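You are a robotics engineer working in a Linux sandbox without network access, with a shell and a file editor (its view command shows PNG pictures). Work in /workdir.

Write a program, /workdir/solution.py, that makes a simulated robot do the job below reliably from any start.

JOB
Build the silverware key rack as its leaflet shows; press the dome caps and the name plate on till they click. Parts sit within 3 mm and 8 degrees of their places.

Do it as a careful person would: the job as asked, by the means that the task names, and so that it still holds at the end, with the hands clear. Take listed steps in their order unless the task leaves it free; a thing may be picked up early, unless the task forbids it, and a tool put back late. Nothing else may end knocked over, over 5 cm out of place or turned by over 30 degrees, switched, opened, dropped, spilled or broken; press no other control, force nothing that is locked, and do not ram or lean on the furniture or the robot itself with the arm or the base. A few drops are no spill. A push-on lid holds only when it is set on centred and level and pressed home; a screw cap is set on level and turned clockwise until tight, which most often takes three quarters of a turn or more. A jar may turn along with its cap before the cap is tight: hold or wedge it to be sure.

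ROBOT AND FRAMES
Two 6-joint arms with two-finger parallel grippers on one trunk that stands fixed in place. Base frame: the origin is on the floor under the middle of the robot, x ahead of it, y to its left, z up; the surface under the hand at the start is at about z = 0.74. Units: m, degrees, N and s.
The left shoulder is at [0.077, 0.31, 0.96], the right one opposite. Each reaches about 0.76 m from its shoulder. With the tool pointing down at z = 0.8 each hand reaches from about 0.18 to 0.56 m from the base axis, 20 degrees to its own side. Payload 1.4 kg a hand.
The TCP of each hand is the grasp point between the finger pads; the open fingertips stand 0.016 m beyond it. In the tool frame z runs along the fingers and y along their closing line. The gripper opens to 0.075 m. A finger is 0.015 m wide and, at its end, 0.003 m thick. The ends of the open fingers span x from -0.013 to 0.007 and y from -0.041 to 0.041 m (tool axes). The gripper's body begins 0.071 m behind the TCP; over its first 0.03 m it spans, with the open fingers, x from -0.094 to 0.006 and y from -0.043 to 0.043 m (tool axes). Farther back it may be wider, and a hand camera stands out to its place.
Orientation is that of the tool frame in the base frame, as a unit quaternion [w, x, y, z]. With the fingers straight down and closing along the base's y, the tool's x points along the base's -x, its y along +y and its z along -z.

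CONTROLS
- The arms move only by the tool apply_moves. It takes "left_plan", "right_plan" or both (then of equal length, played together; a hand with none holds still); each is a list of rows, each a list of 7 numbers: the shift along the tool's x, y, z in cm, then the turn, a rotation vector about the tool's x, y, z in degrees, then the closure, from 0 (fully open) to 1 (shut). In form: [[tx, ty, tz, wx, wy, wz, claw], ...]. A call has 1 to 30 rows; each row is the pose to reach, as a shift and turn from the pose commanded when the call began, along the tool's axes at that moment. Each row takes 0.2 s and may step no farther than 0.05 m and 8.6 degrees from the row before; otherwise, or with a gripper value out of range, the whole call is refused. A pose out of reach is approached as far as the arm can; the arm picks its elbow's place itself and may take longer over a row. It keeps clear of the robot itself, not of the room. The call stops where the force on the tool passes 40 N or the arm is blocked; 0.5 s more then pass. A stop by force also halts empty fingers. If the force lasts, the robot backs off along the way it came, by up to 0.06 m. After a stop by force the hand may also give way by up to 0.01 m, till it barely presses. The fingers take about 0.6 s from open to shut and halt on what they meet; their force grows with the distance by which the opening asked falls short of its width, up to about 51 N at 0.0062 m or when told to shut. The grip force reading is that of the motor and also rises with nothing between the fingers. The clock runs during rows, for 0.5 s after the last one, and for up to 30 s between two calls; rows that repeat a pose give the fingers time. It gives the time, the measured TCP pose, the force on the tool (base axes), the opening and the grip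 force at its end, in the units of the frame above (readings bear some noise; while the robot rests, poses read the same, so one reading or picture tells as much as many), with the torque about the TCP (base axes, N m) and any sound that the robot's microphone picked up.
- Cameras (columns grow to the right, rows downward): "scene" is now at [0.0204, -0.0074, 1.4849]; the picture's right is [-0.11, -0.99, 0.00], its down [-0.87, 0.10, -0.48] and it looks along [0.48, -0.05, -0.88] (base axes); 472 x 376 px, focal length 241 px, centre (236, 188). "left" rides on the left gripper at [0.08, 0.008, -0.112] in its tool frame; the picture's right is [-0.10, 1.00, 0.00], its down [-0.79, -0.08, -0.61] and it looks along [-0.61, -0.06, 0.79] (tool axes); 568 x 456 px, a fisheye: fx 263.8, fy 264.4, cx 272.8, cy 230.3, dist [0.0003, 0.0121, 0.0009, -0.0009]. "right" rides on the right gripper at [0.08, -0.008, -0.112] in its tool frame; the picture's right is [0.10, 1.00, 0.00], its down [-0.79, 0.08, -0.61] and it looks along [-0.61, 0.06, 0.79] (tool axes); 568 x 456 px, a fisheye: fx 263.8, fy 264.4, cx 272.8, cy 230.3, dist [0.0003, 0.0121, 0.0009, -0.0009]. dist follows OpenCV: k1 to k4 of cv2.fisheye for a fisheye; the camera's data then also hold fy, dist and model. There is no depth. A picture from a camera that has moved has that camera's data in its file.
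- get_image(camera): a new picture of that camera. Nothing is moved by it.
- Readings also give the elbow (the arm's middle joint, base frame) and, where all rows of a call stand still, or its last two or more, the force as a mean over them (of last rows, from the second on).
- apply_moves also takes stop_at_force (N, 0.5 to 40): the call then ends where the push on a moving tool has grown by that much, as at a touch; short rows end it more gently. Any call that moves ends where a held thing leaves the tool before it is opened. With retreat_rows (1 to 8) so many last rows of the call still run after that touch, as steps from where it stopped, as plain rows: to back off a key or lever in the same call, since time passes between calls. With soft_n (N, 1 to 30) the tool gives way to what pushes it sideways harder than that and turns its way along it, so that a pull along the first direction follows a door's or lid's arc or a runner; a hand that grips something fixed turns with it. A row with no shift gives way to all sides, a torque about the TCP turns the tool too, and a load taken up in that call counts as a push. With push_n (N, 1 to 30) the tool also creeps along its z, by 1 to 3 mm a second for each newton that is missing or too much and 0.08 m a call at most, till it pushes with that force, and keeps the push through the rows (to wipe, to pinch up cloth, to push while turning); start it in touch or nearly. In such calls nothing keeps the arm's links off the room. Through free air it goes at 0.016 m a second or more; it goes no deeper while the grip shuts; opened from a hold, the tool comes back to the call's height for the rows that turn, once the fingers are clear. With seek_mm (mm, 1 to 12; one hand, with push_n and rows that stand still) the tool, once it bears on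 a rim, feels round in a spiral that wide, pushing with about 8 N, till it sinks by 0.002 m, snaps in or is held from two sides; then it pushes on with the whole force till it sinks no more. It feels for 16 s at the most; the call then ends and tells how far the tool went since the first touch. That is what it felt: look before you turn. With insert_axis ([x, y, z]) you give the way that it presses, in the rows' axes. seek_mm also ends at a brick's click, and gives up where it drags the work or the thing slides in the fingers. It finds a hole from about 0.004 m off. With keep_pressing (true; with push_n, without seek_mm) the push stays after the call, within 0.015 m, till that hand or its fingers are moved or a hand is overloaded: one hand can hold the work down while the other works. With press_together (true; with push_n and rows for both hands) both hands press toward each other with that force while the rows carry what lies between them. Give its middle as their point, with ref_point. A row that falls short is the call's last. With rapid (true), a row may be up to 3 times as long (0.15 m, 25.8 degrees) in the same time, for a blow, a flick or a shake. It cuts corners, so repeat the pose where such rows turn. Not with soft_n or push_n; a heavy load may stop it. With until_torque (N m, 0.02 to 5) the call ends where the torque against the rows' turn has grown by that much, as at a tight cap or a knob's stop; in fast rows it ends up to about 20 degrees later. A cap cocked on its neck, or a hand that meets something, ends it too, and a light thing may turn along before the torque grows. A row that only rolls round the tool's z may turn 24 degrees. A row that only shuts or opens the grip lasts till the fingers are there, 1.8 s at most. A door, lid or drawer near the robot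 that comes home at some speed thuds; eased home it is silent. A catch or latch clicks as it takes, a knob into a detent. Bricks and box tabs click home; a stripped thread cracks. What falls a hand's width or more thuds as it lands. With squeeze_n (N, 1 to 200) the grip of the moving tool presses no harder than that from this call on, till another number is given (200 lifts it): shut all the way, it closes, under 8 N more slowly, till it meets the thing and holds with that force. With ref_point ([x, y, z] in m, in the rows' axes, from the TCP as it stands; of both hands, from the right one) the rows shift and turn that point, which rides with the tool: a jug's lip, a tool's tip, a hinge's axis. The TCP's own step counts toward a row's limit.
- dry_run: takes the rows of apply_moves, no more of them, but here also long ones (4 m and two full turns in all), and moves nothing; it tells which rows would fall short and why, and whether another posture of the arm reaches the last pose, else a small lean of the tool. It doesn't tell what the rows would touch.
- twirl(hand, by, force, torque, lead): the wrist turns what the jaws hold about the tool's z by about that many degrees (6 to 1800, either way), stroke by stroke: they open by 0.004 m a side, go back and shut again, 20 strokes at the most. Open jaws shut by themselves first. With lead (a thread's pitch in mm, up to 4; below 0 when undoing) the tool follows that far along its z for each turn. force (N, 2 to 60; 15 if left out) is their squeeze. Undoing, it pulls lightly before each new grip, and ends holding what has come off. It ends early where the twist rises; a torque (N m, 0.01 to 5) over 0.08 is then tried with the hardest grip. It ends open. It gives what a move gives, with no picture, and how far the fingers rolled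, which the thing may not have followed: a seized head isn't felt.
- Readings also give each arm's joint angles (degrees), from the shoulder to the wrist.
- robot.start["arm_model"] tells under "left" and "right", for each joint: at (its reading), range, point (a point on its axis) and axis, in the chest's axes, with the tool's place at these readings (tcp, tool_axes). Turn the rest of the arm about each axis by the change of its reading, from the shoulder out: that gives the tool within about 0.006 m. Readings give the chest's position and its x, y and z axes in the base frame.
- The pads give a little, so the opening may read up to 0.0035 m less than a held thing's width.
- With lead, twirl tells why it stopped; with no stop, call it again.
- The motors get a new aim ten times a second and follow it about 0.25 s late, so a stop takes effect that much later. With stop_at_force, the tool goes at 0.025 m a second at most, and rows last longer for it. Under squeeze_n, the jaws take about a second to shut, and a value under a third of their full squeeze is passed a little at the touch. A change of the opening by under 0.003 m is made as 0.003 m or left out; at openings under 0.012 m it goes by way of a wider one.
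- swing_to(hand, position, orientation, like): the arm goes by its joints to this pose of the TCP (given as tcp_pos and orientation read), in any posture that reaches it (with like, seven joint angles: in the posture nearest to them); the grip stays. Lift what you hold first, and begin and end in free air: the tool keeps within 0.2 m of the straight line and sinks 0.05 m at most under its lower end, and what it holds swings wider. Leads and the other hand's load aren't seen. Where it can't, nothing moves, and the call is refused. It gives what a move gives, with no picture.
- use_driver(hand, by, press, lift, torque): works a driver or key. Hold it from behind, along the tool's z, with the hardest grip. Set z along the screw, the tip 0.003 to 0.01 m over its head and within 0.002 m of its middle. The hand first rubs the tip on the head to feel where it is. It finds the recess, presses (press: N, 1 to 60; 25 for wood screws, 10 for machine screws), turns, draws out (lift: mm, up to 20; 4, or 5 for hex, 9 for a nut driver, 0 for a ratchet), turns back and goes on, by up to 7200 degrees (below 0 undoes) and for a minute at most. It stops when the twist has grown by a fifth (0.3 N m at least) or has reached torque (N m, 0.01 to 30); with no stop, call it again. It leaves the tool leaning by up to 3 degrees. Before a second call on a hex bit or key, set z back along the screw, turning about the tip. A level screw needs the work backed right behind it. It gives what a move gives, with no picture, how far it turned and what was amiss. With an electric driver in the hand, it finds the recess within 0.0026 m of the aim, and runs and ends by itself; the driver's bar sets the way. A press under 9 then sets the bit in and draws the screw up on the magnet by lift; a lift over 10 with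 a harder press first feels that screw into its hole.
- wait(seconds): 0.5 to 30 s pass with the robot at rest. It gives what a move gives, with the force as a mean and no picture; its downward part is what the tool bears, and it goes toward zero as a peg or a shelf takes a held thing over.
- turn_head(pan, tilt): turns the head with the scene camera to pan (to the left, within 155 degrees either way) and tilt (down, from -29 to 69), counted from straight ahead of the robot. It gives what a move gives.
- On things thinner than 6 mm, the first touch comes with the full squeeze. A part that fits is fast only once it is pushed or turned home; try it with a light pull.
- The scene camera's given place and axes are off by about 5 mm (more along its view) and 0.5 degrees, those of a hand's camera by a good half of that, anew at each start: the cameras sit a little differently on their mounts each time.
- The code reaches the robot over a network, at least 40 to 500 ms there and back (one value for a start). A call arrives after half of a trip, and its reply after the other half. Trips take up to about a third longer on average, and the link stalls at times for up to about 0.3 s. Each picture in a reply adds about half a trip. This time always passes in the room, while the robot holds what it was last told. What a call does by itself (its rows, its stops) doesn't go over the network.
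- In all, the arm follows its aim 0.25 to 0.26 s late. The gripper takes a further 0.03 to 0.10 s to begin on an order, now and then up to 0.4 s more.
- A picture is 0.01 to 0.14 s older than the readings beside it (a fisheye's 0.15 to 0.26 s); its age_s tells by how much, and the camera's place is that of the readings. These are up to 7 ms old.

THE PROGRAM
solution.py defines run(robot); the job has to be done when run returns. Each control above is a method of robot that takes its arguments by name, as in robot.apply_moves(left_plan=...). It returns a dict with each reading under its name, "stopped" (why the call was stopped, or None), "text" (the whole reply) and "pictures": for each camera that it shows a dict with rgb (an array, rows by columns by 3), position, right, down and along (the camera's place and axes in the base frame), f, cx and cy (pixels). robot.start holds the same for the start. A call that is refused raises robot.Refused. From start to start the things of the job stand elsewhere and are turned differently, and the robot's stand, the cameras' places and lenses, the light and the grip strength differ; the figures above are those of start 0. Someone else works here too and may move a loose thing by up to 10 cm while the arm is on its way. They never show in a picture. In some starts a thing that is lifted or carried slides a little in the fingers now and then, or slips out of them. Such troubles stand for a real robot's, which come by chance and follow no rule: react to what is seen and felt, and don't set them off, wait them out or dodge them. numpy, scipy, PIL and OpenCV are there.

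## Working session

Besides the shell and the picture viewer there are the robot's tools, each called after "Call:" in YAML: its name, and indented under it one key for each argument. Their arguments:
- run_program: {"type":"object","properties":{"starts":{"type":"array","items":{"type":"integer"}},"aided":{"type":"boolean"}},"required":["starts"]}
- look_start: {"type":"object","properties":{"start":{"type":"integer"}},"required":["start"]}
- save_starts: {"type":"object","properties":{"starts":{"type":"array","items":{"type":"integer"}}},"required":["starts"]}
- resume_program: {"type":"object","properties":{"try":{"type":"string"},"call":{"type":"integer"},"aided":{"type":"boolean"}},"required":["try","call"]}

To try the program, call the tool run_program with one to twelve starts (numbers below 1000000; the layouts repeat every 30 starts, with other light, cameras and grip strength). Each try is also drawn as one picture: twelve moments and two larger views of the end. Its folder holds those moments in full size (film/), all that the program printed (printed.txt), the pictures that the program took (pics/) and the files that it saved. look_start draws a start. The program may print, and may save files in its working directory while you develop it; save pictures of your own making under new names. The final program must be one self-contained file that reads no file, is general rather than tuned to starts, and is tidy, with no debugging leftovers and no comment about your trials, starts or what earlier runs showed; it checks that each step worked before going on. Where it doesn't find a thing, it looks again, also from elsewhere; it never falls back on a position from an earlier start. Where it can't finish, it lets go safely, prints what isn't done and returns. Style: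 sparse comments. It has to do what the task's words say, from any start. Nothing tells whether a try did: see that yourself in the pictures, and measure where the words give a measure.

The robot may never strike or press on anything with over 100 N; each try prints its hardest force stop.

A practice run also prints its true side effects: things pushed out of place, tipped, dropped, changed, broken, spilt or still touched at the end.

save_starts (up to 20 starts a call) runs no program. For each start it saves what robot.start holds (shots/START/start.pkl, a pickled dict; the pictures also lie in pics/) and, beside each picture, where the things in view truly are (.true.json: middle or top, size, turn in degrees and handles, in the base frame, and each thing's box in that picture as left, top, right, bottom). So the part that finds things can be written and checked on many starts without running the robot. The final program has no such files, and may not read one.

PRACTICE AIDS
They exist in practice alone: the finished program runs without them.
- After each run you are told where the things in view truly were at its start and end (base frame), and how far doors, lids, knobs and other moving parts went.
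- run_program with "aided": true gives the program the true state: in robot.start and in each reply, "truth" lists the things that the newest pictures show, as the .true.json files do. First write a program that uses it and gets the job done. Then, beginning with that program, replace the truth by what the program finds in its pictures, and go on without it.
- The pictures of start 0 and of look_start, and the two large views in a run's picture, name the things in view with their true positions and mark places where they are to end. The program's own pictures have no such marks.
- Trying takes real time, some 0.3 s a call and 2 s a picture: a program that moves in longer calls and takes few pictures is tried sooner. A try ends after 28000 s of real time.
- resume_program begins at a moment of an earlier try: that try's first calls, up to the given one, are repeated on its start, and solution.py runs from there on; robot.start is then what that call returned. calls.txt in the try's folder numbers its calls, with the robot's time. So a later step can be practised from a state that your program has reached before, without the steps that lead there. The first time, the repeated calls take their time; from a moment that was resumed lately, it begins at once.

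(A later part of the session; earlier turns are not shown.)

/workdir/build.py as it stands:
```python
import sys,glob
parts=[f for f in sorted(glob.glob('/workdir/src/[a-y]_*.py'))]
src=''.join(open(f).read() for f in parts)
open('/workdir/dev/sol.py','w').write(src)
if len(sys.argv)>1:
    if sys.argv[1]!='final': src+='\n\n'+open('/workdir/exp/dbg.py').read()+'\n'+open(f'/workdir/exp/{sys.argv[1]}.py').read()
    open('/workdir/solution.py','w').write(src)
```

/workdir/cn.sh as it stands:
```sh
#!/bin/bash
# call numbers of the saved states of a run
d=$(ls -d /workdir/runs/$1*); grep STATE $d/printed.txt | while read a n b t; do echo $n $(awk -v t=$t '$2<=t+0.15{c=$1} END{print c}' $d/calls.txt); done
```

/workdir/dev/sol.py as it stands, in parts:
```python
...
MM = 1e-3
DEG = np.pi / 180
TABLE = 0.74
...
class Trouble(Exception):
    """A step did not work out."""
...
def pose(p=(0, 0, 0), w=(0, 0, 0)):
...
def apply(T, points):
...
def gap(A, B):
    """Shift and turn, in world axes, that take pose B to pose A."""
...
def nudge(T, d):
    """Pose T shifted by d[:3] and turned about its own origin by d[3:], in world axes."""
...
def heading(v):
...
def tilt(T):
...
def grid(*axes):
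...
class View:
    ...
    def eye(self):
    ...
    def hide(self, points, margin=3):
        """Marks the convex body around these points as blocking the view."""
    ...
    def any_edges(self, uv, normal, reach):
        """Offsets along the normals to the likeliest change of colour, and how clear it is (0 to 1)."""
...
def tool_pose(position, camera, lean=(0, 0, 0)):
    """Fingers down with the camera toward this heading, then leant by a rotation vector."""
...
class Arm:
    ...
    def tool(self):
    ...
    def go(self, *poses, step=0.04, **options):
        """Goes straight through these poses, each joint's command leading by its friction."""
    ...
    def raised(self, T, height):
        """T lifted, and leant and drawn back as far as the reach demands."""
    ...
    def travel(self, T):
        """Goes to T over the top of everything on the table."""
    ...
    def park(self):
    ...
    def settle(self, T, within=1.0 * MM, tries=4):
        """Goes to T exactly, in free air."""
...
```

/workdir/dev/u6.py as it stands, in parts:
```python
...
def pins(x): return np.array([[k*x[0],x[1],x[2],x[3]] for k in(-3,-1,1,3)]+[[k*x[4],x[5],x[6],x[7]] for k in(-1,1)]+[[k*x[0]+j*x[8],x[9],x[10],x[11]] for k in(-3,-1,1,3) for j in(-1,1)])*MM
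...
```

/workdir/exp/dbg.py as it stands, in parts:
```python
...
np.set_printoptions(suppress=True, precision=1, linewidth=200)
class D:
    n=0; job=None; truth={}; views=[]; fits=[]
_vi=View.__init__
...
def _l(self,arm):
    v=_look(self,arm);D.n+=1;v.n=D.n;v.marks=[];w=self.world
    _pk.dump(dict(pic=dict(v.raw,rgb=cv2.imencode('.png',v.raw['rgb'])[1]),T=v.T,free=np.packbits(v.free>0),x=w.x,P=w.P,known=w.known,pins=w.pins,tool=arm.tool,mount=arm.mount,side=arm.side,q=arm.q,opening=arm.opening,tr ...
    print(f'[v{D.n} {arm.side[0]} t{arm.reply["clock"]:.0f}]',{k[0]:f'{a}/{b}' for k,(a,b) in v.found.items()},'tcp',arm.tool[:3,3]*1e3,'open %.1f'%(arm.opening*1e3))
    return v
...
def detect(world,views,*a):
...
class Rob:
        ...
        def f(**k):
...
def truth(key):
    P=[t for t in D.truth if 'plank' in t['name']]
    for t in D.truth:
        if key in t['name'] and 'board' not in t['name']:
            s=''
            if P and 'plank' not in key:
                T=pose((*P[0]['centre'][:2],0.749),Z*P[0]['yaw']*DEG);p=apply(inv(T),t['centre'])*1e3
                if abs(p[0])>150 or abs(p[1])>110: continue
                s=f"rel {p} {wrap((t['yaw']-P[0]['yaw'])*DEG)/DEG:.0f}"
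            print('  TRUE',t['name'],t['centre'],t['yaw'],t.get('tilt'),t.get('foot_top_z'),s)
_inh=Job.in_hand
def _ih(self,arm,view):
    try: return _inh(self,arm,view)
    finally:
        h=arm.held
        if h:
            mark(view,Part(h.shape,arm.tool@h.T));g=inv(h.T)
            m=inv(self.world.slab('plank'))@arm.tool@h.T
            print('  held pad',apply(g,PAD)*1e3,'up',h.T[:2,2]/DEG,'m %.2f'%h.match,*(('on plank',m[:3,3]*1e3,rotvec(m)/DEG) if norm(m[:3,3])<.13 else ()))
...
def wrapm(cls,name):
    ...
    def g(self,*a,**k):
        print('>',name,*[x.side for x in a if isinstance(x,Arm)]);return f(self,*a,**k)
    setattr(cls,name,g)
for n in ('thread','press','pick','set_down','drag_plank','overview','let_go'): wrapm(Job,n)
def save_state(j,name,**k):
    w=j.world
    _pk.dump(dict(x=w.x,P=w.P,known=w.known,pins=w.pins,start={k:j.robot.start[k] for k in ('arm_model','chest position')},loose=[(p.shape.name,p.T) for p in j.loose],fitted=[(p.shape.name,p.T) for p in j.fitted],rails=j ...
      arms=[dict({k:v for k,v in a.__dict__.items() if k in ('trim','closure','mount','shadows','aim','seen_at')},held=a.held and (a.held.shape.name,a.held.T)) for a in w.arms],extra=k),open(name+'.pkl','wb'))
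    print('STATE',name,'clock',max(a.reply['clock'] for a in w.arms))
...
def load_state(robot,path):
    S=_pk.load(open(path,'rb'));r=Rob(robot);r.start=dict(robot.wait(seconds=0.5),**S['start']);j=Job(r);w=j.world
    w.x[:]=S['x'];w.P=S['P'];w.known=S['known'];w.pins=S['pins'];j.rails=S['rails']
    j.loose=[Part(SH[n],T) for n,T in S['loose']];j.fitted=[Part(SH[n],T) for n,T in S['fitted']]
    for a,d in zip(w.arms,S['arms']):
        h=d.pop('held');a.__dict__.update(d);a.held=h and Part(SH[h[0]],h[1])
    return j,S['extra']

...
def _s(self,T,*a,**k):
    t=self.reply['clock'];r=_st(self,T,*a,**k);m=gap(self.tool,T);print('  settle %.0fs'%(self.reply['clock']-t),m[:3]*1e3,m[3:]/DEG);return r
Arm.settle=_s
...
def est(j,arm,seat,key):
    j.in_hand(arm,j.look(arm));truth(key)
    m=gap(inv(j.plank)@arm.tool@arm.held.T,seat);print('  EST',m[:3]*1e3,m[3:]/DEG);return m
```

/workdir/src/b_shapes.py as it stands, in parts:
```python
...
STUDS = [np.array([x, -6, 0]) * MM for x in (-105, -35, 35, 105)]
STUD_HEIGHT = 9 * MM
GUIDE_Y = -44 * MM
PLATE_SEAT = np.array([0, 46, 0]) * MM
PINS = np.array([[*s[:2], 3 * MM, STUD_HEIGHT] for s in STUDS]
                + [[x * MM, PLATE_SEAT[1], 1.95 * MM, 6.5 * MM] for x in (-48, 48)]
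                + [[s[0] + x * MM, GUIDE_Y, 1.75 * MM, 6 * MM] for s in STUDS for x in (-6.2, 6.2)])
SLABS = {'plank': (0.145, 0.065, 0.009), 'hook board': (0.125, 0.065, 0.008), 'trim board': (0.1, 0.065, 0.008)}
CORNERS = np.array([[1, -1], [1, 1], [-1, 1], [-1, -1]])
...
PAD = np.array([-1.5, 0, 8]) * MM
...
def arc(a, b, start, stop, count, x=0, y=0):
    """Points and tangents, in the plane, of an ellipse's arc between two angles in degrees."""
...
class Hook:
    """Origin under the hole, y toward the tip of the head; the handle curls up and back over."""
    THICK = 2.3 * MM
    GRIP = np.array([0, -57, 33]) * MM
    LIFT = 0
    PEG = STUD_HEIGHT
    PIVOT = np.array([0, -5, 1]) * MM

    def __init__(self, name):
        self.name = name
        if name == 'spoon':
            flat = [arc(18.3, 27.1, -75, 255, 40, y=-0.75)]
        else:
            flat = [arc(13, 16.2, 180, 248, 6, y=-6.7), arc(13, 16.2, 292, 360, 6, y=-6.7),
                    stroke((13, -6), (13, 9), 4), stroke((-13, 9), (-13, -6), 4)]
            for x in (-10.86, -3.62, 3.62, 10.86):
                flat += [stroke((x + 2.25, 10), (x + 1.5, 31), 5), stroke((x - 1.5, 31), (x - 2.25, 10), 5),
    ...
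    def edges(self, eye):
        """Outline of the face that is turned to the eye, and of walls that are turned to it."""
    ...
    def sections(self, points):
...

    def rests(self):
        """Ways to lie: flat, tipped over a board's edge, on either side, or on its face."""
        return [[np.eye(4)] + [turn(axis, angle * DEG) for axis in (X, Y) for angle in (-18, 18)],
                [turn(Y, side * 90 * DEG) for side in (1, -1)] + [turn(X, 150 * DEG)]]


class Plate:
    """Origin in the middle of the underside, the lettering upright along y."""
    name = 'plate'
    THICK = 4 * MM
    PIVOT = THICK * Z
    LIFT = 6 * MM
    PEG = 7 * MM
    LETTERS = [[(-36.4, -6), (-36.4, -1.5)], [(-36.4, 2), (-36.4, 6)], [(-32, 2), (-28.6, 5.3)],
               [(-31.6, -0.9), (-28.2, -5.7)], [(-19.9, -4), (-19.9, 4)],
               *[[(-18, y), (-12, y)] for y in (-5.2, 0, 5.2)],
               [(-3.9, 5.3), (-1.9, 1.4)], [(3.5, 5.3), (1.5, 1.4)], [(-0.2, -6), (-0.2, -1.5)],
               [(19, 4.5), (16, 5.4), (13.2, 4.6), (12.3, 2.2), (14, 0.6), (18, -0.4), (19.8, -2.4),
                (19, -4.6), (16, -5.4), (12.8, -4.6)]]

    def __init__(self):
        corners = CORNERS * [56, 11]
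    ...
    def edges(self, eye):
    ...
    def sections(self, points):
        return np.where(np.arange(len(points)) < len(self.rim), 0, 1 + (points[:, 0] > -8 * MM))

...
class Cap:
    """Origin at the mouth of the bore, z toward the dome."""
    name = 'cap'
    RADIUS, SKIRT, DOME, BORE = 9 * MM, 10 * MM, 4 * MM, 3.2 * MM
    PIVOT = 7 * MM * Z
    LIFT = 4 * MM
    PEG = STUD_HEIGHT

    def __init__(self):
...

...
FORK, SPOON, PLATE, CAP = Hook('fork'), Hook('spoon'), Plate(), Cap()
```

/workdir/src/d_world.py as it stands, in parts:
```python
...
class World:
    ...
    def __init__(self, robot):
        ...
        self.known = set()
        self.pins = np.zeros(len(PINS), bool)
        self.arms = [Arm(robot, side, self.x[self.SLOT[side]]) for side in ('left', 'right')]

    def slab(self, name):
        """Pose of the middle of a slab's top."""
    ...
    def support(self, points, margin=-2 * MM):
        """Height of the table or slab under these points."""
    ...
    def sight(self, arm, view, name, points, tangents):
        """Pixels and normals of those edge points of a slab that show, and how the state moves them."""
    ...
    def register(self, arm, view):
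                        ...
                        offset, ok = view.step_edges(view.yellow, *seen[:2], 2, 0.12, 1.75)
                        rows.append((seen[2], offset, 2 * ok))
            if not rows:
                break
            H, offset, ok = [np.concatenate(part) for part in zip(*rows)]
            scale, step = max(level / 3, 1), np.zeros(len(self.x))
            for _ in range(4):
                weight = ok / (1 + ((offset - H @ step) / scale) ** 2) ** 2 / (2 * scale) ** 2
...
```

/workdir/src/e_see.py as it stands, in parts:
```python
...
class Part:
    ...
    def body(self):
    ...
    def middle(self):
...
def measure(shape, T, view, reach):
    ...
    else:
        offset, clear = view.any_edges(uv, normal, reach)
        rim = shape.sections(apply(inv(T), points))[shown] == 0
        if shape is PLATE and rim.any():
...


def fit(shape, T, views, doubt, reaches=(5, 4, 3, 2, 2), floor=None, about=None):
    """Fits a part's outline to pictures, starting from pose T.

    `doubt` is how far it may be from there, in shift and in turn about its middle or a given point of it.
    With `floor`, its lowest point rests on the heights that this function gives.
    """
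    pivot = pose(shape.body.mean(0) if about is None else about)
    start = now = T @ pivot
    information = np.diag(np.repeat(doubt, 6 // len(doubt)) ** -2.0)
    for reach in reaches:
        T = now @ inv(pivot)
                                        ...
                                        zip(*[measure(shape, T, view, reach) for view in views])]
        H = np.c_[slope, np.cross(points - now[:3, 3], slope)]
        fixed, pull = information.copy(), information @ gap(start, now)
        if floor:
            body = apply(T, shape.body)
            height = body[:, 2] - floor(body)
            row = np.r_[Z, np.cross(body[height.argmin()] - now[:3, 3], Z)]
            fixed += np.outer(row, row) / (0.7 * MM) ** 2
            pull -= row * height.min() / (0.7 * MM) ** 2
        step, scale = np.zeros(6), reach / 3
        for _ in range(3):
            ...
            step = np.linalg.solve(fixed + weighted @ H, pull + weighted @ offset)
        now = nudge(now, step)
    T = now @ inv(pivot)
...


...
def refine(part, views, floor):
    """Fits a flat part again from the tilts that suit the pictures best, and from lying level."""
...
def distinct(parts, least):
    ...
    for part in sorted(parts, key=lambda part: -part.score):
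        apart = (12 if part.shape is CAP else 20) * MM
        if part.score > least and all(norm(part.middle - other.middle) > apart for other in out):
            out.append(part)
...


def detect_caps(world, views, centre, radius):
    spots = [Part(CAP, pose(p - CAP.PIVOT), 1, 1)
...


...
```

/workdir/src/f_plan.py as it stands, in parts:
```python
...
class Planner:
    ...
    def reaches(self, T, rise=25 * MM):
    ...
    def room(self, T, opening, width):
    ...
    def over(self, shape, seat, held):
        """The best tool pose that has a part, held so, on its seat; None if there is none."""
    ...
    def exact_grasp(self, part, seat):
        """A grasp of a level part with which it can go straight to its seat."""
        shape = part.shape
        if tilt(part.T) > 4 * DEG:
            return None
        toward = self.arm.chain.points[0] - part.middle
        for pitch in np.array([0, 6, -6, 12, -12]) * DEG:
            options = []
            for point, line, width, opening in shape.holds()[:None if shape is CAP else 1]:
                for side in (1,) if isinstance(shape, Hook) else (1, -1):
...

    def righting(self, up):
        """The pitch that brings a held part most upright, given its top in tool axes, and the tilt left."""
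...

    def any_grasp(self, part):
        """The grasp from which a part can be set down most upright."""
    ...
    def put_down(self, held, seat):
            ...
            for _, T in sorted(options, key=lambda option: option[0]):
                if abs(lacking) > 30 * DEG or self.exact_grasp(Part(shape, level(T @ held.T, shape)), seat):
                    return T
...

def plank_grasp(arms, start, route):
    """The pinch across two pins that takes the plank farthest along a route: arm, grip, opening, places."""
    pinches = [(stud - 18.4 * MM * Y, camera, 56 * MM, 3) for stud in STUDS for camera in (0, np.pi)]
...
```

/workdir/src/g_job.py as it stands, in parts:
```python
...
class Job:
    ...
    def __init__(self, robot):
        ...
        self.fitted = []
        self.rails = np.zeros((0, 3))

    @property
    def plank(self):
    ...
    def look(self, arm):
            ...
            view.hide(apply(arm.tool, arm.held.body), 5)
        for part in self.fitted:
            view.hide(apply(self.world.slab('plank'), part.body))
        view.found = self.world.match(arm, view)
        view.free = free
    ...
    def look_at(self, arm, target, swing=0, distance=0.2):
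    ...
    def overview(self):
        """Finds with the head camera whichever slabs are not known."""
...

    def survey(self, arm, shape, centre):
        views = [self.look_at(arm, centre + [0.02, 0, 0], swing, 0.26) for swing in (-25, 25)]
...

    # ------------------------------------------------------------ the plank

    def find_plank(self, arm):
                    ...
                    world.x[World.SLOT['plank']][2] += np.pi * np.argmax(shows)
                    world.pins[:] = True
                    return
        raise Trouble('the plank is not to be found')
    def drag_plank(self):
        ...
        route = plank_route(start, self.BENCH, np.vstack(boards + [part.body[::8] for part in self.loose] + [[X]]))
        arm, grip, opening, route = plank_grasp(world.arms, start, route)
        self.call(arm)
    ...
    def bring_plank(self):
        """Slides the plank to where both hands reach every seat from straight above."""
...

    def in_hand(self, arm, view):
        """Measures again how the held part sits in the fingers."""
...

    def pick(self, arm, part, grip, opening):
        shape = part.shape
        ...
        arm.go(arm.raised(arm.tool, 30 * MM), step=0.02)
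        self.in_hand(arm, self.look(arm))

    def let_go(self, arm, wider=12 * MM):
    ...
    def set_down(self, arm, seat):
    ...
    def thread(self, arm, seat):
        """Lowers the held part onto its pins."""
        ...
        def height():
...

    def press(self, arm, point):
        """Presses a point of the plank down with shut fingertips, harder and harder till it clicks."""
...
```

View /tmp/a.png

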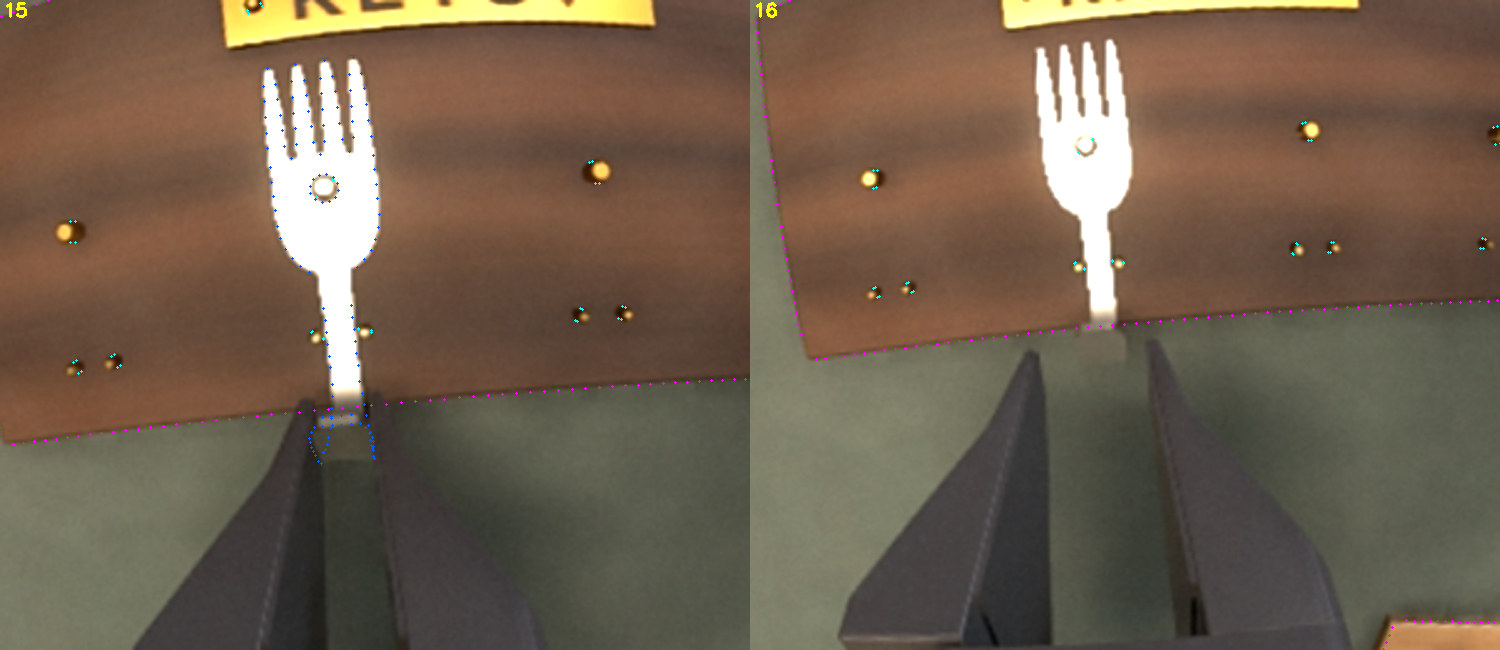

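```bash
cd /workdir && python3 - <<'E'
p='src/b_shapes.py';s=open(p).read()
s=s.replace("STUD_HEIGHT = 9 * MM","STUD_HEIGHT = 8 * MM").replace("(0.145, 0.065, 0.009)","(0.145, 0.065, 0.01)").replace("1.95 * MM, 6.5 * MM]","1.95 * MM, 6 * MM]").replace("PEG = 7 * MM","PEG = 6 * MM")
s=s.replace("    PEG = STUD_HEIGHT\n\n    def __init__(self):\n        rings","    PEG = STUD_HEIGHT - Hook.THICK\n\n    def __init__(self):\n        rings")
open(p,'w').write(s)

p='src/e_see.py';s=open(p).read()
s=s.replace("""    information = np.diag(np.repeat(doubt, 6 // len(doubt)) ** -2.0)
""","""    information = np.diag(np.r_[np.repeat(doubt, 6 // len(doubt)), 0.02 if shape is CAP else 0.5] ** -2.0)
""")
s=s.replace("""        H = np.c_[slope, np.cross(points - now[:3, 3], slope)]
        fixed, pull = information.copy(), information @ gap(start, now)
""","""        glare = shape.sections(apply(inv(T), points)) == 0
        H = np.c_[slope, np.cross(points - now[:3, 3], slope), glare]
        fixed, pull = information.copy(), information @ np.r_[gap(start, now), 0]
""")
s=s.replace("row = np.r_[Z, np.cross(body[height.argmin()] - now[:3, 3], Z)]","row = np.r_[Z, np.cross(body[height.argmin()] - now[:3, 3], Z), 0]")
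s=s.replace("step, scale = np.zeros(6), reach / 3","step, scale = np.zeros(7), reach / 3").replace("now = nudge(now, step)","now = nudge(now, step[:6])")
s=s.replace("""    With `floor`, its lowest point rests on the heights that this function gives.
""","""    With `floor`, its lowest point rests on the heights that this function gives.
    Glare widens an outline, so that is fitted along with the pose.
""")
s=s.replace("rim = shape.sections(apply(inv(T), points))[shown] == 0","rim = shape.sections(apply(inv(T), points[shown])) == 0")
open(p,'w').write(s)
p='src/b_shapes.py';s=open(p).read()
s=s.replace("return np.where(np.arange(len(points)) < len(self.rim), 0, 1 + (points[:, 0] > -8 * MM))","""rim = (np.abs(points[:, :2]) > [55 * MM, 10 * MM]).any(1)
        return np.where(rim, 0, 1 + (points[:, 0] > -8 * MM))""")
s=s.replace("""
    def rests(self):
        return [[np.eye(4)]]
""","")
open(p,'w').write(s)

p='src/d_world.py';s=open(p).read()
s=s.replace("""                        rows.append((seen[2], offset, 2 * ok))
""","""                        rows.append((seen[2], offset, 2 * ok))
                if name == 'plank' and level <= 4 and self.plate_on:
                    points, tangents = PLATE.edges(eye - PLATE_SEAT)
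                    if seen := self.sight(arm, view, name, points + PLATE_SEAT, tangents):
                        rows.append((seen[2], *view.any_edges(*seen[:2], 2)))
""")
s=s.replace("""        self.pins = np.zeros(len(PINS), bool)
""","""        self.pins = np.zeros(len(PINS), bool)
        self.plate_on = False
""")
open(p,'w').write(s)

p='src/f_plan.py';s=open(p).read()
s=s.replace('''    def righting(self, up):''','''    def fingertips(self, point):
        """A pose with the shut fingertips on a point."""
        out = heading(point - self.arm.chain.points[0])
        for lean in np.arange(0, 25, 4) * DEG:
            poses = [tool_pose(point + 8 * MM * Z, out + np.pi + swing, lean * np.array([np.sin(out), -np.cos(out), 0]))
                     @ pose(-PAD) for swing in np.array([0, 30, -30, 60, -60, 90, -90]) * DEG]
            for T in poses:
                if self.room(T, 0, 0) > 3 * MM and self.reaches(T) and self.reaches(nudge(T, -0.06 * Z)):
                    return T
        raise Trouble('a part cannot be pressed')

    def righting(self, up):''')
s=s.replace("""        if tilt(part.T) > 4 * DEG:
            return None
""","""        ring = part.middle + arc(12 * MM, 12 * MM, 0, 360, 8)[0]
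        if tilt(part.T) > 4 * DEG or shape is CAP and np.ptp(self.world.support(ring, 0)) > 0:
            return None
""")
s=s.replace("for pitch in np.array([0, 6, -6, 12, -12]) * DEG:","for pitch in shape.PITCHES * DEG:")
s=s.replace("def plank_grasp(arms, start, route):","def plank_grasp(arms, start, route, plate_on):")
s=s.replace("""    options = []
    for arm, (point, camera""","""    if plate_on:
        pinches = [(PLATE_SEAT + x * MM * X, camera, 36 * MM, 0) for x in (-35, 0, 35) for camera in (0, np.pi)]
    options = []
    for arm, (point, camera""")
s=s.replace("The pinch across two pins that takes","The pinch across two pins, or the plate, that takes")
open(p,'w').write(s)
p='src/b_shapes.py';s=open(p).read()
s=s.replace("    LIFT = 0\n","    LIFT = 0\n    PITCHES = np.array([18, 10, 26, 0, 34])\n").replace("    LIFT = 6 * MM\n","    LIFT = 6 * MM\n    PITCHES = np.array([0, 6, -6, 12, -12])\n").replace("    LIFT = 4 * MM\n","    LIFT = 4 * MM\n    PITCHES = np.array([0, 6, -6, 12, -12])\n")
open(p,'w').write(s)

p='src/g_job.py';s=open(p).read()
s=s.replace("""        for part in self.fitted:
            view.hide(apply(self.world.slab('plank'), part.body))
""","")
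s=s.replace("plank_grasp(world.arms, start, route)","plank_grasp(world.arms, start, route, world.plate_on)")
s=s.replace("                    world.pins[:] = True\n","                    world.pins[:] = self.bare\n")
s=s.replace("        self.rails = np.zeros((0, 3))\n","        self.rails = np.zeros((0, 3))\n        self.bare = np.ones(len(PINS), bool)\n")
i=s.index('    def survey(');j=s.index('    # ------------------------------------------------------------ the plank')
s=s[:i]+'''    def nearer(self, point):
        return self.left if point[1] > 0.02 else self.right

    def scan(self, shape, centre, close):
        """Looks at a place from two sides and notes the loose parts there that are of this shape's kind."""
        arm = self.nearer(centre)
        swing, distance, radius = (40, 0.2, 0.07) if close else (25, 0.26, 0.2)
        views = [self.look_at(arm, centre, side * swing, distance) for side in (-1, 1)]
        plank = self.world.slab('plank')
        others = [Part(part.shape, plank @ part.T) for part in self.fitted]
        others += [part for part in self.loose if part.shape is PLATE and shape is CAP]
        found = [part for part in detect(self.world, views, shape, centre, radius)
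                 if part.middle[0] < 0.66 and not any(same(part, other) for other in others)]
        self.loose = [part for part in self.loose if not any(same(part, new) or same(new, part) for new in found)] + found
        return found

    def places(self, shape):
        """Where to look for a part, the likeliest place first."""
        board = 'hook board' if isinstance(shape, Hook) else 'trim board'
        yield from [self.world.slab(board)[:3, 3] + 0.02 * X] * (board in self.world.known)
        side = 1 if isinstance(shape, Hook) else -1
        for x, y in ((0.33, 0.3), (0.33, 0), (0.52, 0.15), (0.52, 0.42), (0.52, -0.15), (0.33, -0.3), (0.52, -0.4)):
            yield np.array([x, side * y, TABLE])

    def find(self, shape, near=None):
        """A loose part of this shape, freshly measured. A hook that isn't upright may be of either kind."""
        def suits(part):
            return part.shape is shape or type(part.shape) is type(shape) and tilt(part.T) > 45 * DEG

        places = self.places(shape)
        for _ in range(14):
            known = [part for part in self.loose if suits(part)]
            if known:
                guess = near if near in known else min(known, key=lambda part: tilt(part.T) - 2 * part.score)
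                self.loose.remove(guess)
                found = [part for part in self.scan(shape, guess.middle, True) if suits(part)]
                if found:
                    return min(found, key=lambda part: norm(part.middle - guess.middle))
                self.scan(shape, guess.middle, False)
            elif (place := next(places, None)) is not None:
                self.scan(shape, place, False)
        raise Trouble(f'no {shape.name} is to be found')

'''+s[j:]
i=s.index('    def in_hand(');j=s.index('    def pick(')
s=s[:i]+'''    def in_hand(self, arm):
        """Measures again how the held part sits in the fingers. A hook may have swung in them."""
        view = self.look(arm)
        shape, T, camera = arm.held.shape, arm.held.T, view.T
        view.T = arm.mount
        loose = 0.01 if shape is CAP else 0.08
        doubt = (2 * MM, 0.7 * MM, 2 * MM, loose / 3, loose, loose / 3)
        swings = np.arange(-24, 49, 8) * DEG if isinstance(shape, Hook) else [0]
        found = [fit(shape, pose(PAD, Y * swing) @ pose(-PAD) @ T, [view], doubt, about=apply(inv(T), PAD))
                 for swing in swings]
        arm.held = max(found, key=lambda part: part.match)
        view.T = camera
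        if arm.opening < 1.5 * MM:
            arm.held = None
            raise Trouble(f'the {shape.name} is not in the hand')
        return view

'''+s[j:]
s=s.replace("self.in_hand(arm, self.look(arm))","self.in_hand(arm)")
i=s.index('    def press(')
s=s[:i]+'''    def push(self, arm, T):
        """Pushes down from a pose, harder and harder, till something clicks."""
        clicked = False
        for depth in np.arange(12, 80, 8) * MM:
            reply = arm.go(nudge(T, -depth * Z), step=0.005)
            clicked = 'snap' in reply['text'] or 'click' in reply['text']
            if clicked or reply[arm.side + '_mean force'][2] > 29:
                break
        arm.go(nudge(T, -4 * MM * Z), step=0.01)
        return clicked

    def press(self, arm, part):
        """Presses a part that is on its pins home with the shut fingertips."""
        point = part.T[:3, 3] + Z * part.shape.body[:, 2].max()
        grip = inv(self.plank) @ self.planner(arm).fingertips(apply(self.plank, point))
        arm.grip(0)
        arm.travel(nudge(self.plank @ grip, 20 * MM * Z))
        self.look(arm)
        arm.settle(nudge(self.plank @ grip, 5 * MM * Z), 1.5 * MM, 3)
        clicked = self.push(arm, self.plank @ grip)
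        arm.go(arm.raised(arm.tool, 40 * MM), step=0.02)
        return clicked

    def sits(self, arm, part):
        """Whether pictures from two sides show a part on its seat."""
        seat = self.plank @ part.T
        views = [self.look_at(arm, seat[:3, 3], swing, 0.19) for swing in (-35, 35)]
        seat = self.plank @ part.T
        found = fit(part.shape, seat, views, (4 * MM, 0.01 if part.shape is CAP else 0.1))
        if part.shape is not CAP:
            found = refine(found, views, None)
        off = gap(found.T, seat)
        return found.match > 0.4 and norm(off[:2]) < 2.2 * MM and off[2] < 4 * MM and norm(off[3:]) < 4.5 * DEG

    def fetch(self, shape, seat):
        """Gets a part into a hand so that it can go onto its seat, turning it on the table if need be."""
        part = None
        for _ in range(6):
            part = self.find(shape, part)
            arm = self.nearer(part.middle)
            planner = self.planner(arm, part)
            exact = part.shape is shape and planner.exact_grasp(part, self.plank @ seat)
            self.pick(arm, part, *(exact or planner.any_grasp(part)))
            if exact and self.planner(arm).over(shape, self.plank @ seat, arm.held.T) is not None:
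                return arm
            part = self.set_down(arm, self.plank @ seat)
        raise Trouble(f'the {shape.name} could not be turned for fitting')

    def recover(self):
        """Frees the hands and makes sure of the plank."""
        for arm in self.world.arms:
            if arm.held or arm.tool[2, 3] < TABLE + 0.08:
                if not arm.held:
                    arm.grip(max(arm.opening, 30 * MM))
                arm.go(arm.raised(arm.tool, 40 * MM), step=0.02)
            if arm.held and arm.opening > 1.5 * MM:
                self.set_down(arm, None)
            arm.held = None
        self.bring_plank()

    def mount(self, shape, place):
        """Fits one part, trying again until it is seen, and if it clicks heard, to be home."""
        part = Part(shape, pose(place))
        for _ in range(8):
            try:
                arm = self.fetch(shape, part.T)
                self.thread(arm, part.T)
                home = isinstance(shape, Hook) or shape is CAP and self.push(arm, arm.tool)
                self.let_go(arm)
                if self.sits(arm, part) and (home or self.press(arm, part)):
                    self.fitted.append(part)
                    return
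                self.scan(shape, apply(self.plank, place), True)
            except Trouble as trouble:
                print(f'{shape.name}: {trouble}; trying again')
                self.recover()
        raise Trouble(f'a {shape.name} could not be fitted')
'''
open(p,'w').write(s)
p='src/e_see.py';s=open(p).read()
s=s.replace('''def detect_caps(''','''def same(part, other):
    """Whether a find is just another part that is already known, or a piece of the plate."""
    if other.shape is PLATE and part.shape is CAP:
        return bool(np.all(np.abs(apply(inv(other.T), part.middle)[:2]) < [58 * MM, 13 * MM]))
    apart = (12 if part.shape is CAP else 20) * MM
    return type(part.shape) is type(other.shape) and norm(part.middle - other.middle) < apart


def detect_caps(''')
s=s.replace("""        apart = (12 if part.shape is CAP else 20) * MM
        if part.score > least and all(norm(part.middle - other.middle) > apart for other in out):""","""        if part.score > least and not any(same(part, other) for other in out):""")
open(p,'w').write(s)
p='src/g_job.py';s=open(p).read()
s=s.replace("not any(same(part, new) or same(new, part) for new in found)","not any(same(part, new) for new in found)")
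open(p,'w').write(s)
p='src/f_plan.py';s=open(p).read()
s=s.replace("if abs(lacking) > 30 * DEG or self.exact_grasp(","if seat is None or abs(lacking) > 30 * DEG or self.exact_grasp(")
open(p,'w').write(s)

p='exp/dbg.py';s=open(p).read()
s=s.replace("""def _ih(self,arm,view):
    try: return _inh(self,arm,view)""","""def _ih(self,arm):
    try: view=_inh(self,arm);return view
    except Trouble: view=None;raise""").replace("        if h:\n","        if h and view:\n")
s=s.replace("j.in_hand(arm,j.look(arm))","j.in_hand(arm)")
s=s.replace("rails=j.rails,","rails=j.rails,bare=j.bare,plate_on=w.plate_on,").replace("j.rails=S['rails']","j.rails=S['rails'];j.bare=S.get('bare',j.bare);w.plate_on=S.get('plate_on',False)")
s=s.replace("0.749),Z*P","0.75),Z*P")
s=s.replace("print('>',name,*[x.side for x in a if isinstance(x,Arm)]);return f(self,*a,**k)","print('>',name,*[x.side for x in a if isinstance(x,Arm)]);r=f(self,*a,**k)\n        if isinstance(r,(bool,np.bool_)): print('  =',r)\n        return r")
s=s.replace("('thread','press',","('thread','press','push','sits','recover',")
s=s.replace("print(f'[v{D.n} {arm.side[0]} t{arm.reply[\"clock\"]:.0f}]',{k[0]:f'{a}/{b}' for k,(a,b) in v.found.items()},'tcp',arm.tool[:3,3]*1e3,'open %.1f'%(arm.opening*1e3))","print(f'[v{D.n} t{arm.reply[\"clock\"]:.0f}]',*[f'{k[0]}{a}/{b}' for k,(a,b) in v.found.items() if a<.8*b or k=='plank'],*(['o%.1f'%(arm.opening*1e3)] if arm.held else []),end=' ')")
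s=s.replace("print('  settle %.0fs'%(self.reply['clock']-t),m[:3]*1e3,m[3:]/DEG)","print('settle',m[:3]*1e3,end=' ')")
open(p,'w').write(s)
E
cat > exp/e6.py <<'E'
def run(robot):
    j,_=load_state(robot,'/workdir/runs/023_start0/s6.pkl');w=j.world
    j.fitted=[Part(PLATE,pose(PLATE_SEAT)),Part(FORK,pose(STUDS[1]))];w.plate_on=True;j.bare[4:6]=False;w.pins[:]=j.bare
    print(j.sits(j.left,j.fitted[1]))
    for k,(sh,i) in enumerate(((FORK,2),(SPOON,0),(SPOON,3))):
        j.mount(sh,STUDS[i]);truth('hook');save_state(j,f's7{k}')
E
python3 build.py e6; ./cn.sh 023
```

```text
s5 154
s6 165
```

Call:
resume_program:
  try: "023_start0"
  call: 165
  aided: true

```text
start 0: the program ran to its end; ended at 721 s after 154 calls; force stops 0; side effects: none; picture: runs/024_start0/film.png
truly, at the start (base frame, m): key rack plank middle [0.527, -0.075, 0.749], turned -90.0 degrees; spoon hook middle [0.539, 0.217, 0.769], turned -92.0 degrees; fork hook middle [0.536, 0.371, 0.769], turned 104.0 degrees; fork hook middle [0.545, 0.277, 0.769], turned -92.0 degrees; spoon hook middle [0.537, 0.157, 0.769], turned -92.0 degrees; dome cap middle [0.438, -0.457, 0.75], turned -162.0 degrees; dome cap middle [0.524, -0.255, 0.755], turned 72.0 degrees; dome cap middle [0.432, -0.364, 0.747], turned -75.0 degrees; dome cap middle [0.505, -0.322, 0.755], turned -134.0 degrees; name plate middle [0.545, -0.35, 0.762], turned -90.0 degrees; trim board middle [0.51, -0.35, 0.75], turned -90.0 degrees; hook board middle [0.544, 0.247, 0.744], turned -92.0 degrees
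truly, at the end (base frame, m): key rack plank middle [0.29, 0.015, 0.749], turned 101.0 degrees; spoon hook middle [0.335, -0.084, 0.772], turned 100.0 degrees; fork hook middle [0.305, 0.053, 0.772], turned 101.0 degrees; fork hook middle [0.319, -0.016, 0.777], turned 101.0 degrees; spoon hook middle [0.295, 0.123, 0.772], turned 101.0 degrees; dome cap middle [0.438, -0.457, 0.75], turned -162.0 degrees; dome cap middle [0.524, -0.255, 0.755], turned 72.0 degrees; dome cap middle [0.432, -0.364, 0.747], turned -75.0 degrees; dome cap middle [0.505, -0.322, 0.755], turned -134.0 degrees; name plate middle [0.245, 0.006, 0.753], turned 101.0 degrees; hook board middle [0.544, 0.247, 0.744], turned -92.0 degrees; trim board middle [0.51, -0.35, 0.75], turned -90.0 degrees
101.0 10 [0.747, 0.807] rel [-36.  -22.6  27. ] 0
STATE s71 clock 551.5
[v31 t555] p63/64 [v32 t559]   detect [('spoon', [532.0, 149.0, 758.0], 0, 0.59)]
> pick left
[v33 t565] p11/17 settle [ 0.1 -0.4  1.4] [v34 t570] settle [-0.4 -0.7 -0.2] [v35 t576] p29/33 o12.5   held pad [  0.4 -58.3  33. ] up [-1.  -0.4] m 0.33
> set_down left
[v36 t582] p36/36 o12.5 settle [-1.5 -0.2  1.9] > let_go left
[v37 t593] p70/70 [v38 t597] p24/24   detect [('spoon', [331.0, 302.0, 750.0], 0, 0.59)]
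> pick left
[v39 t606] p64/65 settle [1.4 0.6 0.6] [v40 t610] p49/49 settle [ 0.1 -0.1 -0.5] [v41 t617] p62/62 o12.5   held pad [  0.2 -55.9  33.6] up [-12.2  -0.1] m 0.83
> thread left
  STOPPED apply_moves stopped in row 5 (left hand): the held thing left the tool; the commanded pose is now the measured one
spoon: stopped in row 5 (left hand): the held thing left the tool; the commanded pose is now the measured one; trying again
> recover
[v42 t632] p164/170 [v43 t640] p26/28 [v44 t642]   detect [('fork', [687.0, 67.0, 763.0], 43, 0.45)]
[v45 t651] p91/92 [v46 t654] p65/66   detect [('spoon', [305.0, 215.0, 750.0], 0, 0.63)]
[v47 t664] p102/106 [v48 t668] p82/87   detect [('spoon', [305.0, 214.0, 750.0], 0, 0.64)]
> pick left
[v49 t677] p74/89 settle [-1.2  0.5 -1.1] [v50 t681] p60/68 settle [ 0.4 -0.7  0. ] [v51 t688] p86/92 o12.5   held pad [  0.3 -58.1  32.5] up [-16.   -0.7] m 0.77
> thread left
[v52 t694] p96/104 o12.5   held pad [  0.3 -59.7  31.9] up [-10.6  -0.6] m 0.84 on plank [106.   -3.5  15.5] [-5.2 -0.  -0.4]
settle [1.2 0.3 0.9] [v53 t698] p91/98 o12.5   held pad [  0.1 -59.3  32.8] up [-11.5  -0.2] m 0.82 on plank [104.2  -7.5  12.3] [0.6 0.5 0.1]
[v54 t702] p92/99 o12.5   held pad [  0.1 -57.7  33. ] up [-18.4  -0.3] m 0.84 on plank [106.4  -2.2  11.2] [ 7.3 -0.1 -0.6]
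[v55 t707] p87/95 o12.5   held pad [  0.1 -57.5  33.2] up [-18.9   0. ] m 0.80 on plank [105.9  -4.3   4.2] [ 0.8  0.4 -0.3]
[v56 t711] p80/88 o12.5   held pad [ -0.1 -57.9  32.4] up [-17.1   0.2] m 0.80 on plank [105.8  -5.3   1.4] [-1.8  0.2 -0.3]
> let_go left
> sits left
[v57 t718] p96/110 [v58 t721] p184/192   = True
  TRUE spoon hook [0.335, -0.084, 0.772] 100.0 0 [0.75, 0.793] rel [-105.8  -25.3   22. ] -1
  TRUE fork hook [0.305, 0.053, 0.772] 101.0 0 [0.75, 0.793] rel [ 34.4 -22.   22. ] 0
  TRUE fork hook [0.319, -0.016, 0.777] 101.0 10 [0.747, 0.807] rel [-36.  -22.6  27. ] 0
  TRUE spoon hook [0.295, 0.123, 0.772] 101.0 0 [0.75, 0.793] rel [105.1 -25.5  22. ] 0
STATE s72 clock 721.0
```

```bash
cd /workdir && head -c 4600 runs/024_start0/printed.txt; cd dev; python3 vw.py 024 2 13 14 35 41 58
```

```text
> sits left
[v1 t396] p126/129 [v2 t399] p155/157   = False
False
[v3 t403] [v4 t406]   detect [('fork', [539.0, 363.0, 757.0], 0, 0.71)]
> pick left
[v5 t413] settle [1.  0.1 1.6] [v6 t420] settle [-0.1 -0.6 -0.5] [v7 t427] o12.8   held pad [ -0.3 -56.9  32.3] up [-18.3   0.6] m 0.83
> thread left
[v8 t432] p108/111 o12.8   held pad [ -0.4 -57.   32.2] up [-17.7   0.7] m 0.84 on plank [38.9 -2.9 21.2] [-0.5 -0.4 -1. ]
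settle [ 0.   1.1 -0.6] [v9 t436] p104/107 o12.8   held pad [ -0.4 -56.7  32.7] up [-18.8   0.7] m 0.86 on plank [36.3 -6.2 11.9] [1.  0.  0.2]
[v10 t440] p105/107 o12.8   held pad [ -0.4 -56.7  32.6] up [-19.    0.8] m 0.86 on plank [35.5 -6.   4. ] [ 0.2 -0.1  0.1]
[v11 t444] p104/106 o12.8   held pad [ -0.4 -56.6  32.7] up [-20.2   0.9] m 0.85 on plank [34.8 -6.2  0.4] [1.2 0.1 0. ]
> let_go left
> sits left
[v12 t451] p128/132 [v13 t454] p167/171   = True
  TRUE fork hook [0.305, 0.053, 0.772] 101.0 0 [0.75, 0.793] rel [ 34.4 -22.   22. ] 0
  TRUE fork hook [0.319, -0.016, 0.777] 101.0 10 [0.747, 0.807] rel [-36.  -22.6  27. ] 0
STATE s70 clock 454.5
[v14 t459] p53/53 [v15 t463]   detect [('spoon', [532.0, 149.0, 758.0], 0, 0.7), ('spoon', [536.0, 209.0, 758.0], 0, 0.54)]
> pick left
[v16 t470] settle [-1.8 -0.9 -0.8] [v17 t474] settle [-0.1 -0.2 -1.9] [v18 t480] o12.5   held pad [  0.2 -58.4  32.1] up [-1.  -0.6] m 0.25
> set_down left
[v19 t486] p37/37 o12.5 settle [ 0.8 -0.   1.1] > let_go left
[v20 t496] p72/72 [v21 t499] p23/23   detect [('spoon', [332.0, 298.0, 749.0], 0, 0.58)]
> pick left
[v22 t507] p17/20 settle [1.4 0.4 0.5] [v23 t511] settle [0.2 0.4 0.3] [v24 t522] p21/21 o12.5   held pad [ -0.  -57.   32.7] up [-0.1  0.1] m 0.89
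> thread left
[v25 t528] p109/113 o12.5   held pad [ -0.  -57.2  33.1] up [3.3 0.2] m 0.88 on plank [-102.5   -5.6   10.8] [-3.6 -1.1  1.4]
settle [ 0.8  0.7 -0.7] [v26 t533] p101/105 o12.5   held pad [ -0.1 -57.4  32.9] up [3.  0.1] m 0.90 on plank [-104.8   -6.9   10.7] [ 0.1 -0.  -0.1]
[v27 t537] p99/103 o12.5   held pad [ -0.1 -57.2  32.9] up [3.  0.2] m 0.88 on plank [-105.1   -5.7    1.3] [-0.   0.   0.1]
[v28 t541] p97/102 o12.5   held pad [ -0.1 -57.4  32.8] up [2.9 0.3] m 0.90 on plank [-105.7   -6.7    3.8] [-0.3  0.5 -0.2]
> let_go left
> sits left
[v29 t548] p101/105 [v30 t552] p112/118   = True
  TRUE spoon hook [0.335, -0.084, 0.772] 100.0 0 [0.75, 0.793] rel [-105.8  -25.3   22. ] -1
  TRUE fork hook [0.305, 0.053, 0.772] 101.0 0 [0.75, 0.793] rel [ 34.4 -22.   22. ] 0
  TRUE fork hook [0.319, -0.016, 0.777] 101.0 10 [0.747, 0.807] rel [-36.  -22.6  27. ] 0
STATE s71 clock 551.5
[v31 t555] p63/64 [v32 t559]   detect [('spoon', [532.0, 149.0, 758.0], 0, 0.59)]
> pick left
[v33 t565] p11/17 settle [ 0.1 -0.4  1.4] [v34 t570] settle [-0.4 -0.7 -0.2] [v35 t576] p29/33 o12.5   held pad [  0.4 -58.3  33. ] up [-1.  -0.4] m 0.33
> set_down left
[v36 t582] p36/36 o12.5 settle [-1.5 -0.2  1.9] > let_go left
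[v37 t593] p70/70 [v38 t597] p24/24   detect [('spoon', [331.0, 302.0, 750.0], 0, 0.59)]
> pick left
[v39 t606] p64/65 settle [1.4 0.6 0.6] [v40 t610] p49/49 settle [ 0.1 -0.1 -0.5] [v41 t617] p62/62 o12.5   held pad [  0.2 -55.9  33.6] up [-12.2  -0.1] m 0.83
> thread left
  STOPPED apply_moves stopped in row 5 (left hand): the held thing left the tool; the commanded pose is now the measured one
spoon: stopped in row 5 (left hand): the held thing left the tool; the commanded pose is now the measured one; trying again
> recover
[v42 t632] p164/170 [v43 t640] p26/28 [v44 t642]   detect [('fork', [687.0, 67.0, 763.0], 43, 0.45)]
[v45 t651] p91/92 [v46 t654] p65/66   detect [('spoon', [305.0, 215.0, 750.0], 0, 0.63)]
[v47 t664] p102/106 [v48 t668] p82/87   detect [('spoon', [305.0, 214.0, 750.0], 0, 0.64)]
> pick left
[v49 t677] p74/89 settle [-1.2  0.5 -1.1] [v50 t681] p60/68 settle [ 0.4 -0.7  0. ] [v51 t688] p86/92 o12.5   held pad [  0.3 -58.1  32.5] up [-16.   -0.7] m 0.77
> thread left
[v52 t694] p96/104 o12.5   held pad [  0.3 -59.7  31.9] up [-10.6  -0.6] m 0.84 on plank [106.   -3.5  15.5] [-5.2 -0.  -0.4]
settle [1.2 0.3 0.9] [v53 t698] p91/98 o12.5   held pad [  0.1 -59.3  32.8] up [-11.5  -0.2] m 0.82 on plank [104.2  -7.5  12.3] [0.6 0.5 0.1]
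[v54 t702] p92/99 o12.5   held pad [  0.1 -57.7  33. ] up [-18.4  -0.3] m 0.84 on plank [106.4  -2.2  11.2] [ 7.3 -0.1 -0.6]
[v55 t707] p87/95 o12.5   held pad [  0.1 -57.5  33.2] up [-18.9   0. ] m 0.80 on plank [105.9  -4.3   4.2] [ 0.8  0.4 -0.3]
[v56 t711] p80/88 o12.5   held pad [ -0.1 -57.9  32.4] up [-17.1   0.2] m 0.80 on plank [105.8  -5.3   1.4] [-1.8  0.2 -0.3]
> let_go left
> sits left
[v57
```

View /tmp/a.png

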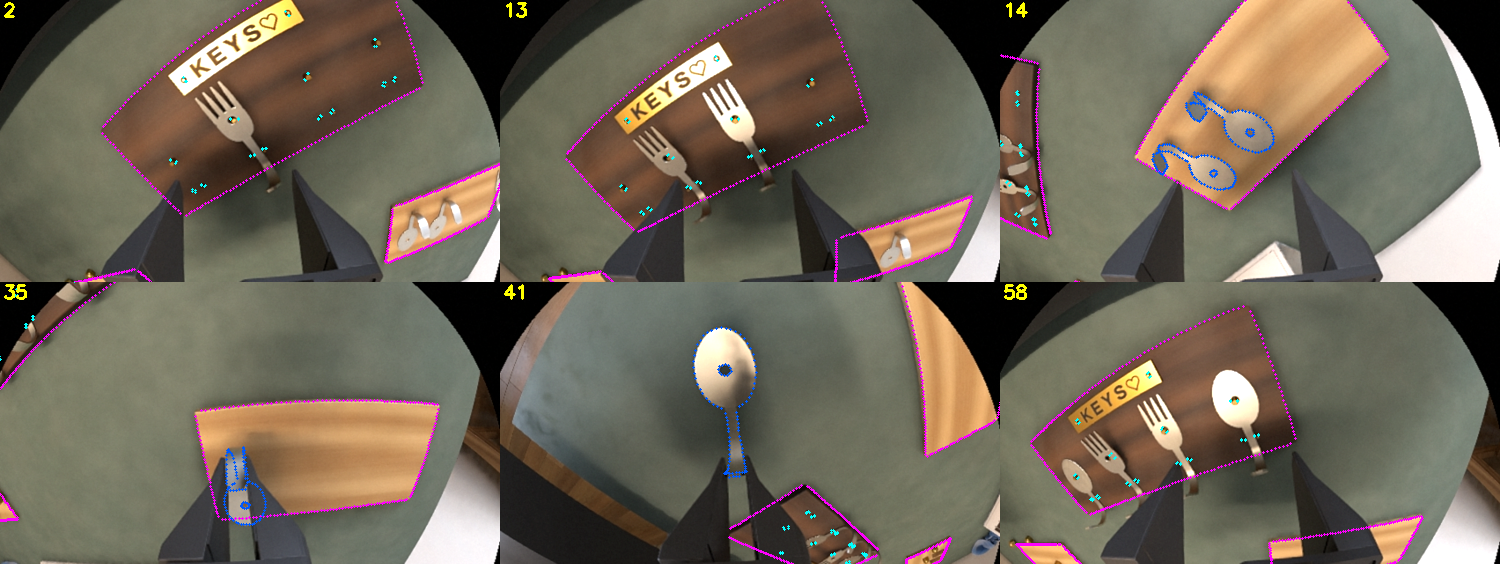

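```bash
cd /workdir && python3 - <<'E'
p='src/g_job.py';s=open(p).read()
s=s.replace("""        self.loose = [part for part in self.loose if not any(same(part, new) for new in found)] + found
""","""        self.loose = [part for part in self.loose if not any(same(part, new) for new in found)] + found
        if shape is PLATE and found and found[0].T[2, 3] > TABLE + 15 * MM:
            self.rails = apply(found[0].T, grid([-33, -27, 27, 33], np.arange(-20, 21, 5), [-1]).reshape(-1, 3) * MM)
""")
s=s.replace("""                    self.fitted.append(part)
""","""                    self.fitted.append(part)
                    self.world.plate_on = True
                    self.bare &= np.array([not isinstance(shape, Hook) and covers(part, pin) for pin in PINS]) == 0
                    self.world.pins[:] = self.bare
""") if 0 else s
s=s.replace("""                    self.fitted.append(part)
                    return
""","""                    return self.note_fitted(part)
""")
s=s.replace('''    def mount(self, shape, place):''','''    def note_fitted(self, part):
        self.fitted.append(part)
        self.world.plate_on = True
        if not isinstance(part.shape, Hook):
            reach = part.shape.body[:, :2].max(0)
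            self.bare &= (np.abs(PINS[:, :2] - part.T[:2, 3]) > reach).any(1)
            self.world.pins[:] = self.bare

    def mount(self, shape, place):''')
s+='''
    def build(self):
        self.overview()
        for shape in (FORK, PLATE, CAP):
            self.scan(shape, next(self.places(shape)), False)
        self.bring_plank()
        for shape, place in STEPS:
            self.mount(shape, place)


STEPS = [(PLATE, PLATE_SEAT), (FORK, STUDS[1]), (FORK, STUDS[2]), (SPOON, STUDS[0]), (SPOON, STUDS[3]),
         *[(CAP, stud + Hook.THICK * Z) for stud in STUDS[::-1]]]


def run(robot):
    job = Job(robot)
    try:
        job.build()
    except Trouble as trouble:
        print(f'Not finished: {trouble}.')
    for arm in job.world.arms:
        arm.park()
'''
open(p,'w').write(s)
p='exp/dbg.py';s=open(p).read()
s=s.replace("class D:\n","""_log=open('log.txt','w',buffering=1);_print=print
def print(*a,**k): _print(*a,**k,file=_log)
class D:
""")
open(p,'w').write(s)
E
cat > exp/full.py <<'E'
import traceback as _tb
_run=run;_mount=Job.mount
def _m(self,shape,place):
    print('\n=== MOUNT',shape.name,place*1e3);D.job=self;save_state(self,f'st{len(self.fitted)}');_mount(self,shape,place);truth({'plate':'plate','cap':'cap'}.get(shape.name,shape.name))
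Job.mount=_m
def run(robot):
    t=_time.time()
    try: _run(Rob(robot))
    except Exception: print(_tb.format_exc());_print(_tb.format_exc()[-500:])
    L=open('log.txt').read()
    _print('fitted',D.job and len(D.job.fitted),'views',D.n,'picks',L.count('> pick'),'snaps',L.count('heard: snap'),'real %.0fs'%(_time.time()-t))
    for l in L.split('\n'):
        if 'trying again' in l or 'Not fin' in l or 'thud' in l: _print(l[l.rfind(']')+1:][-110:])
E
python3 build.py full
```

```text
(no output)
```

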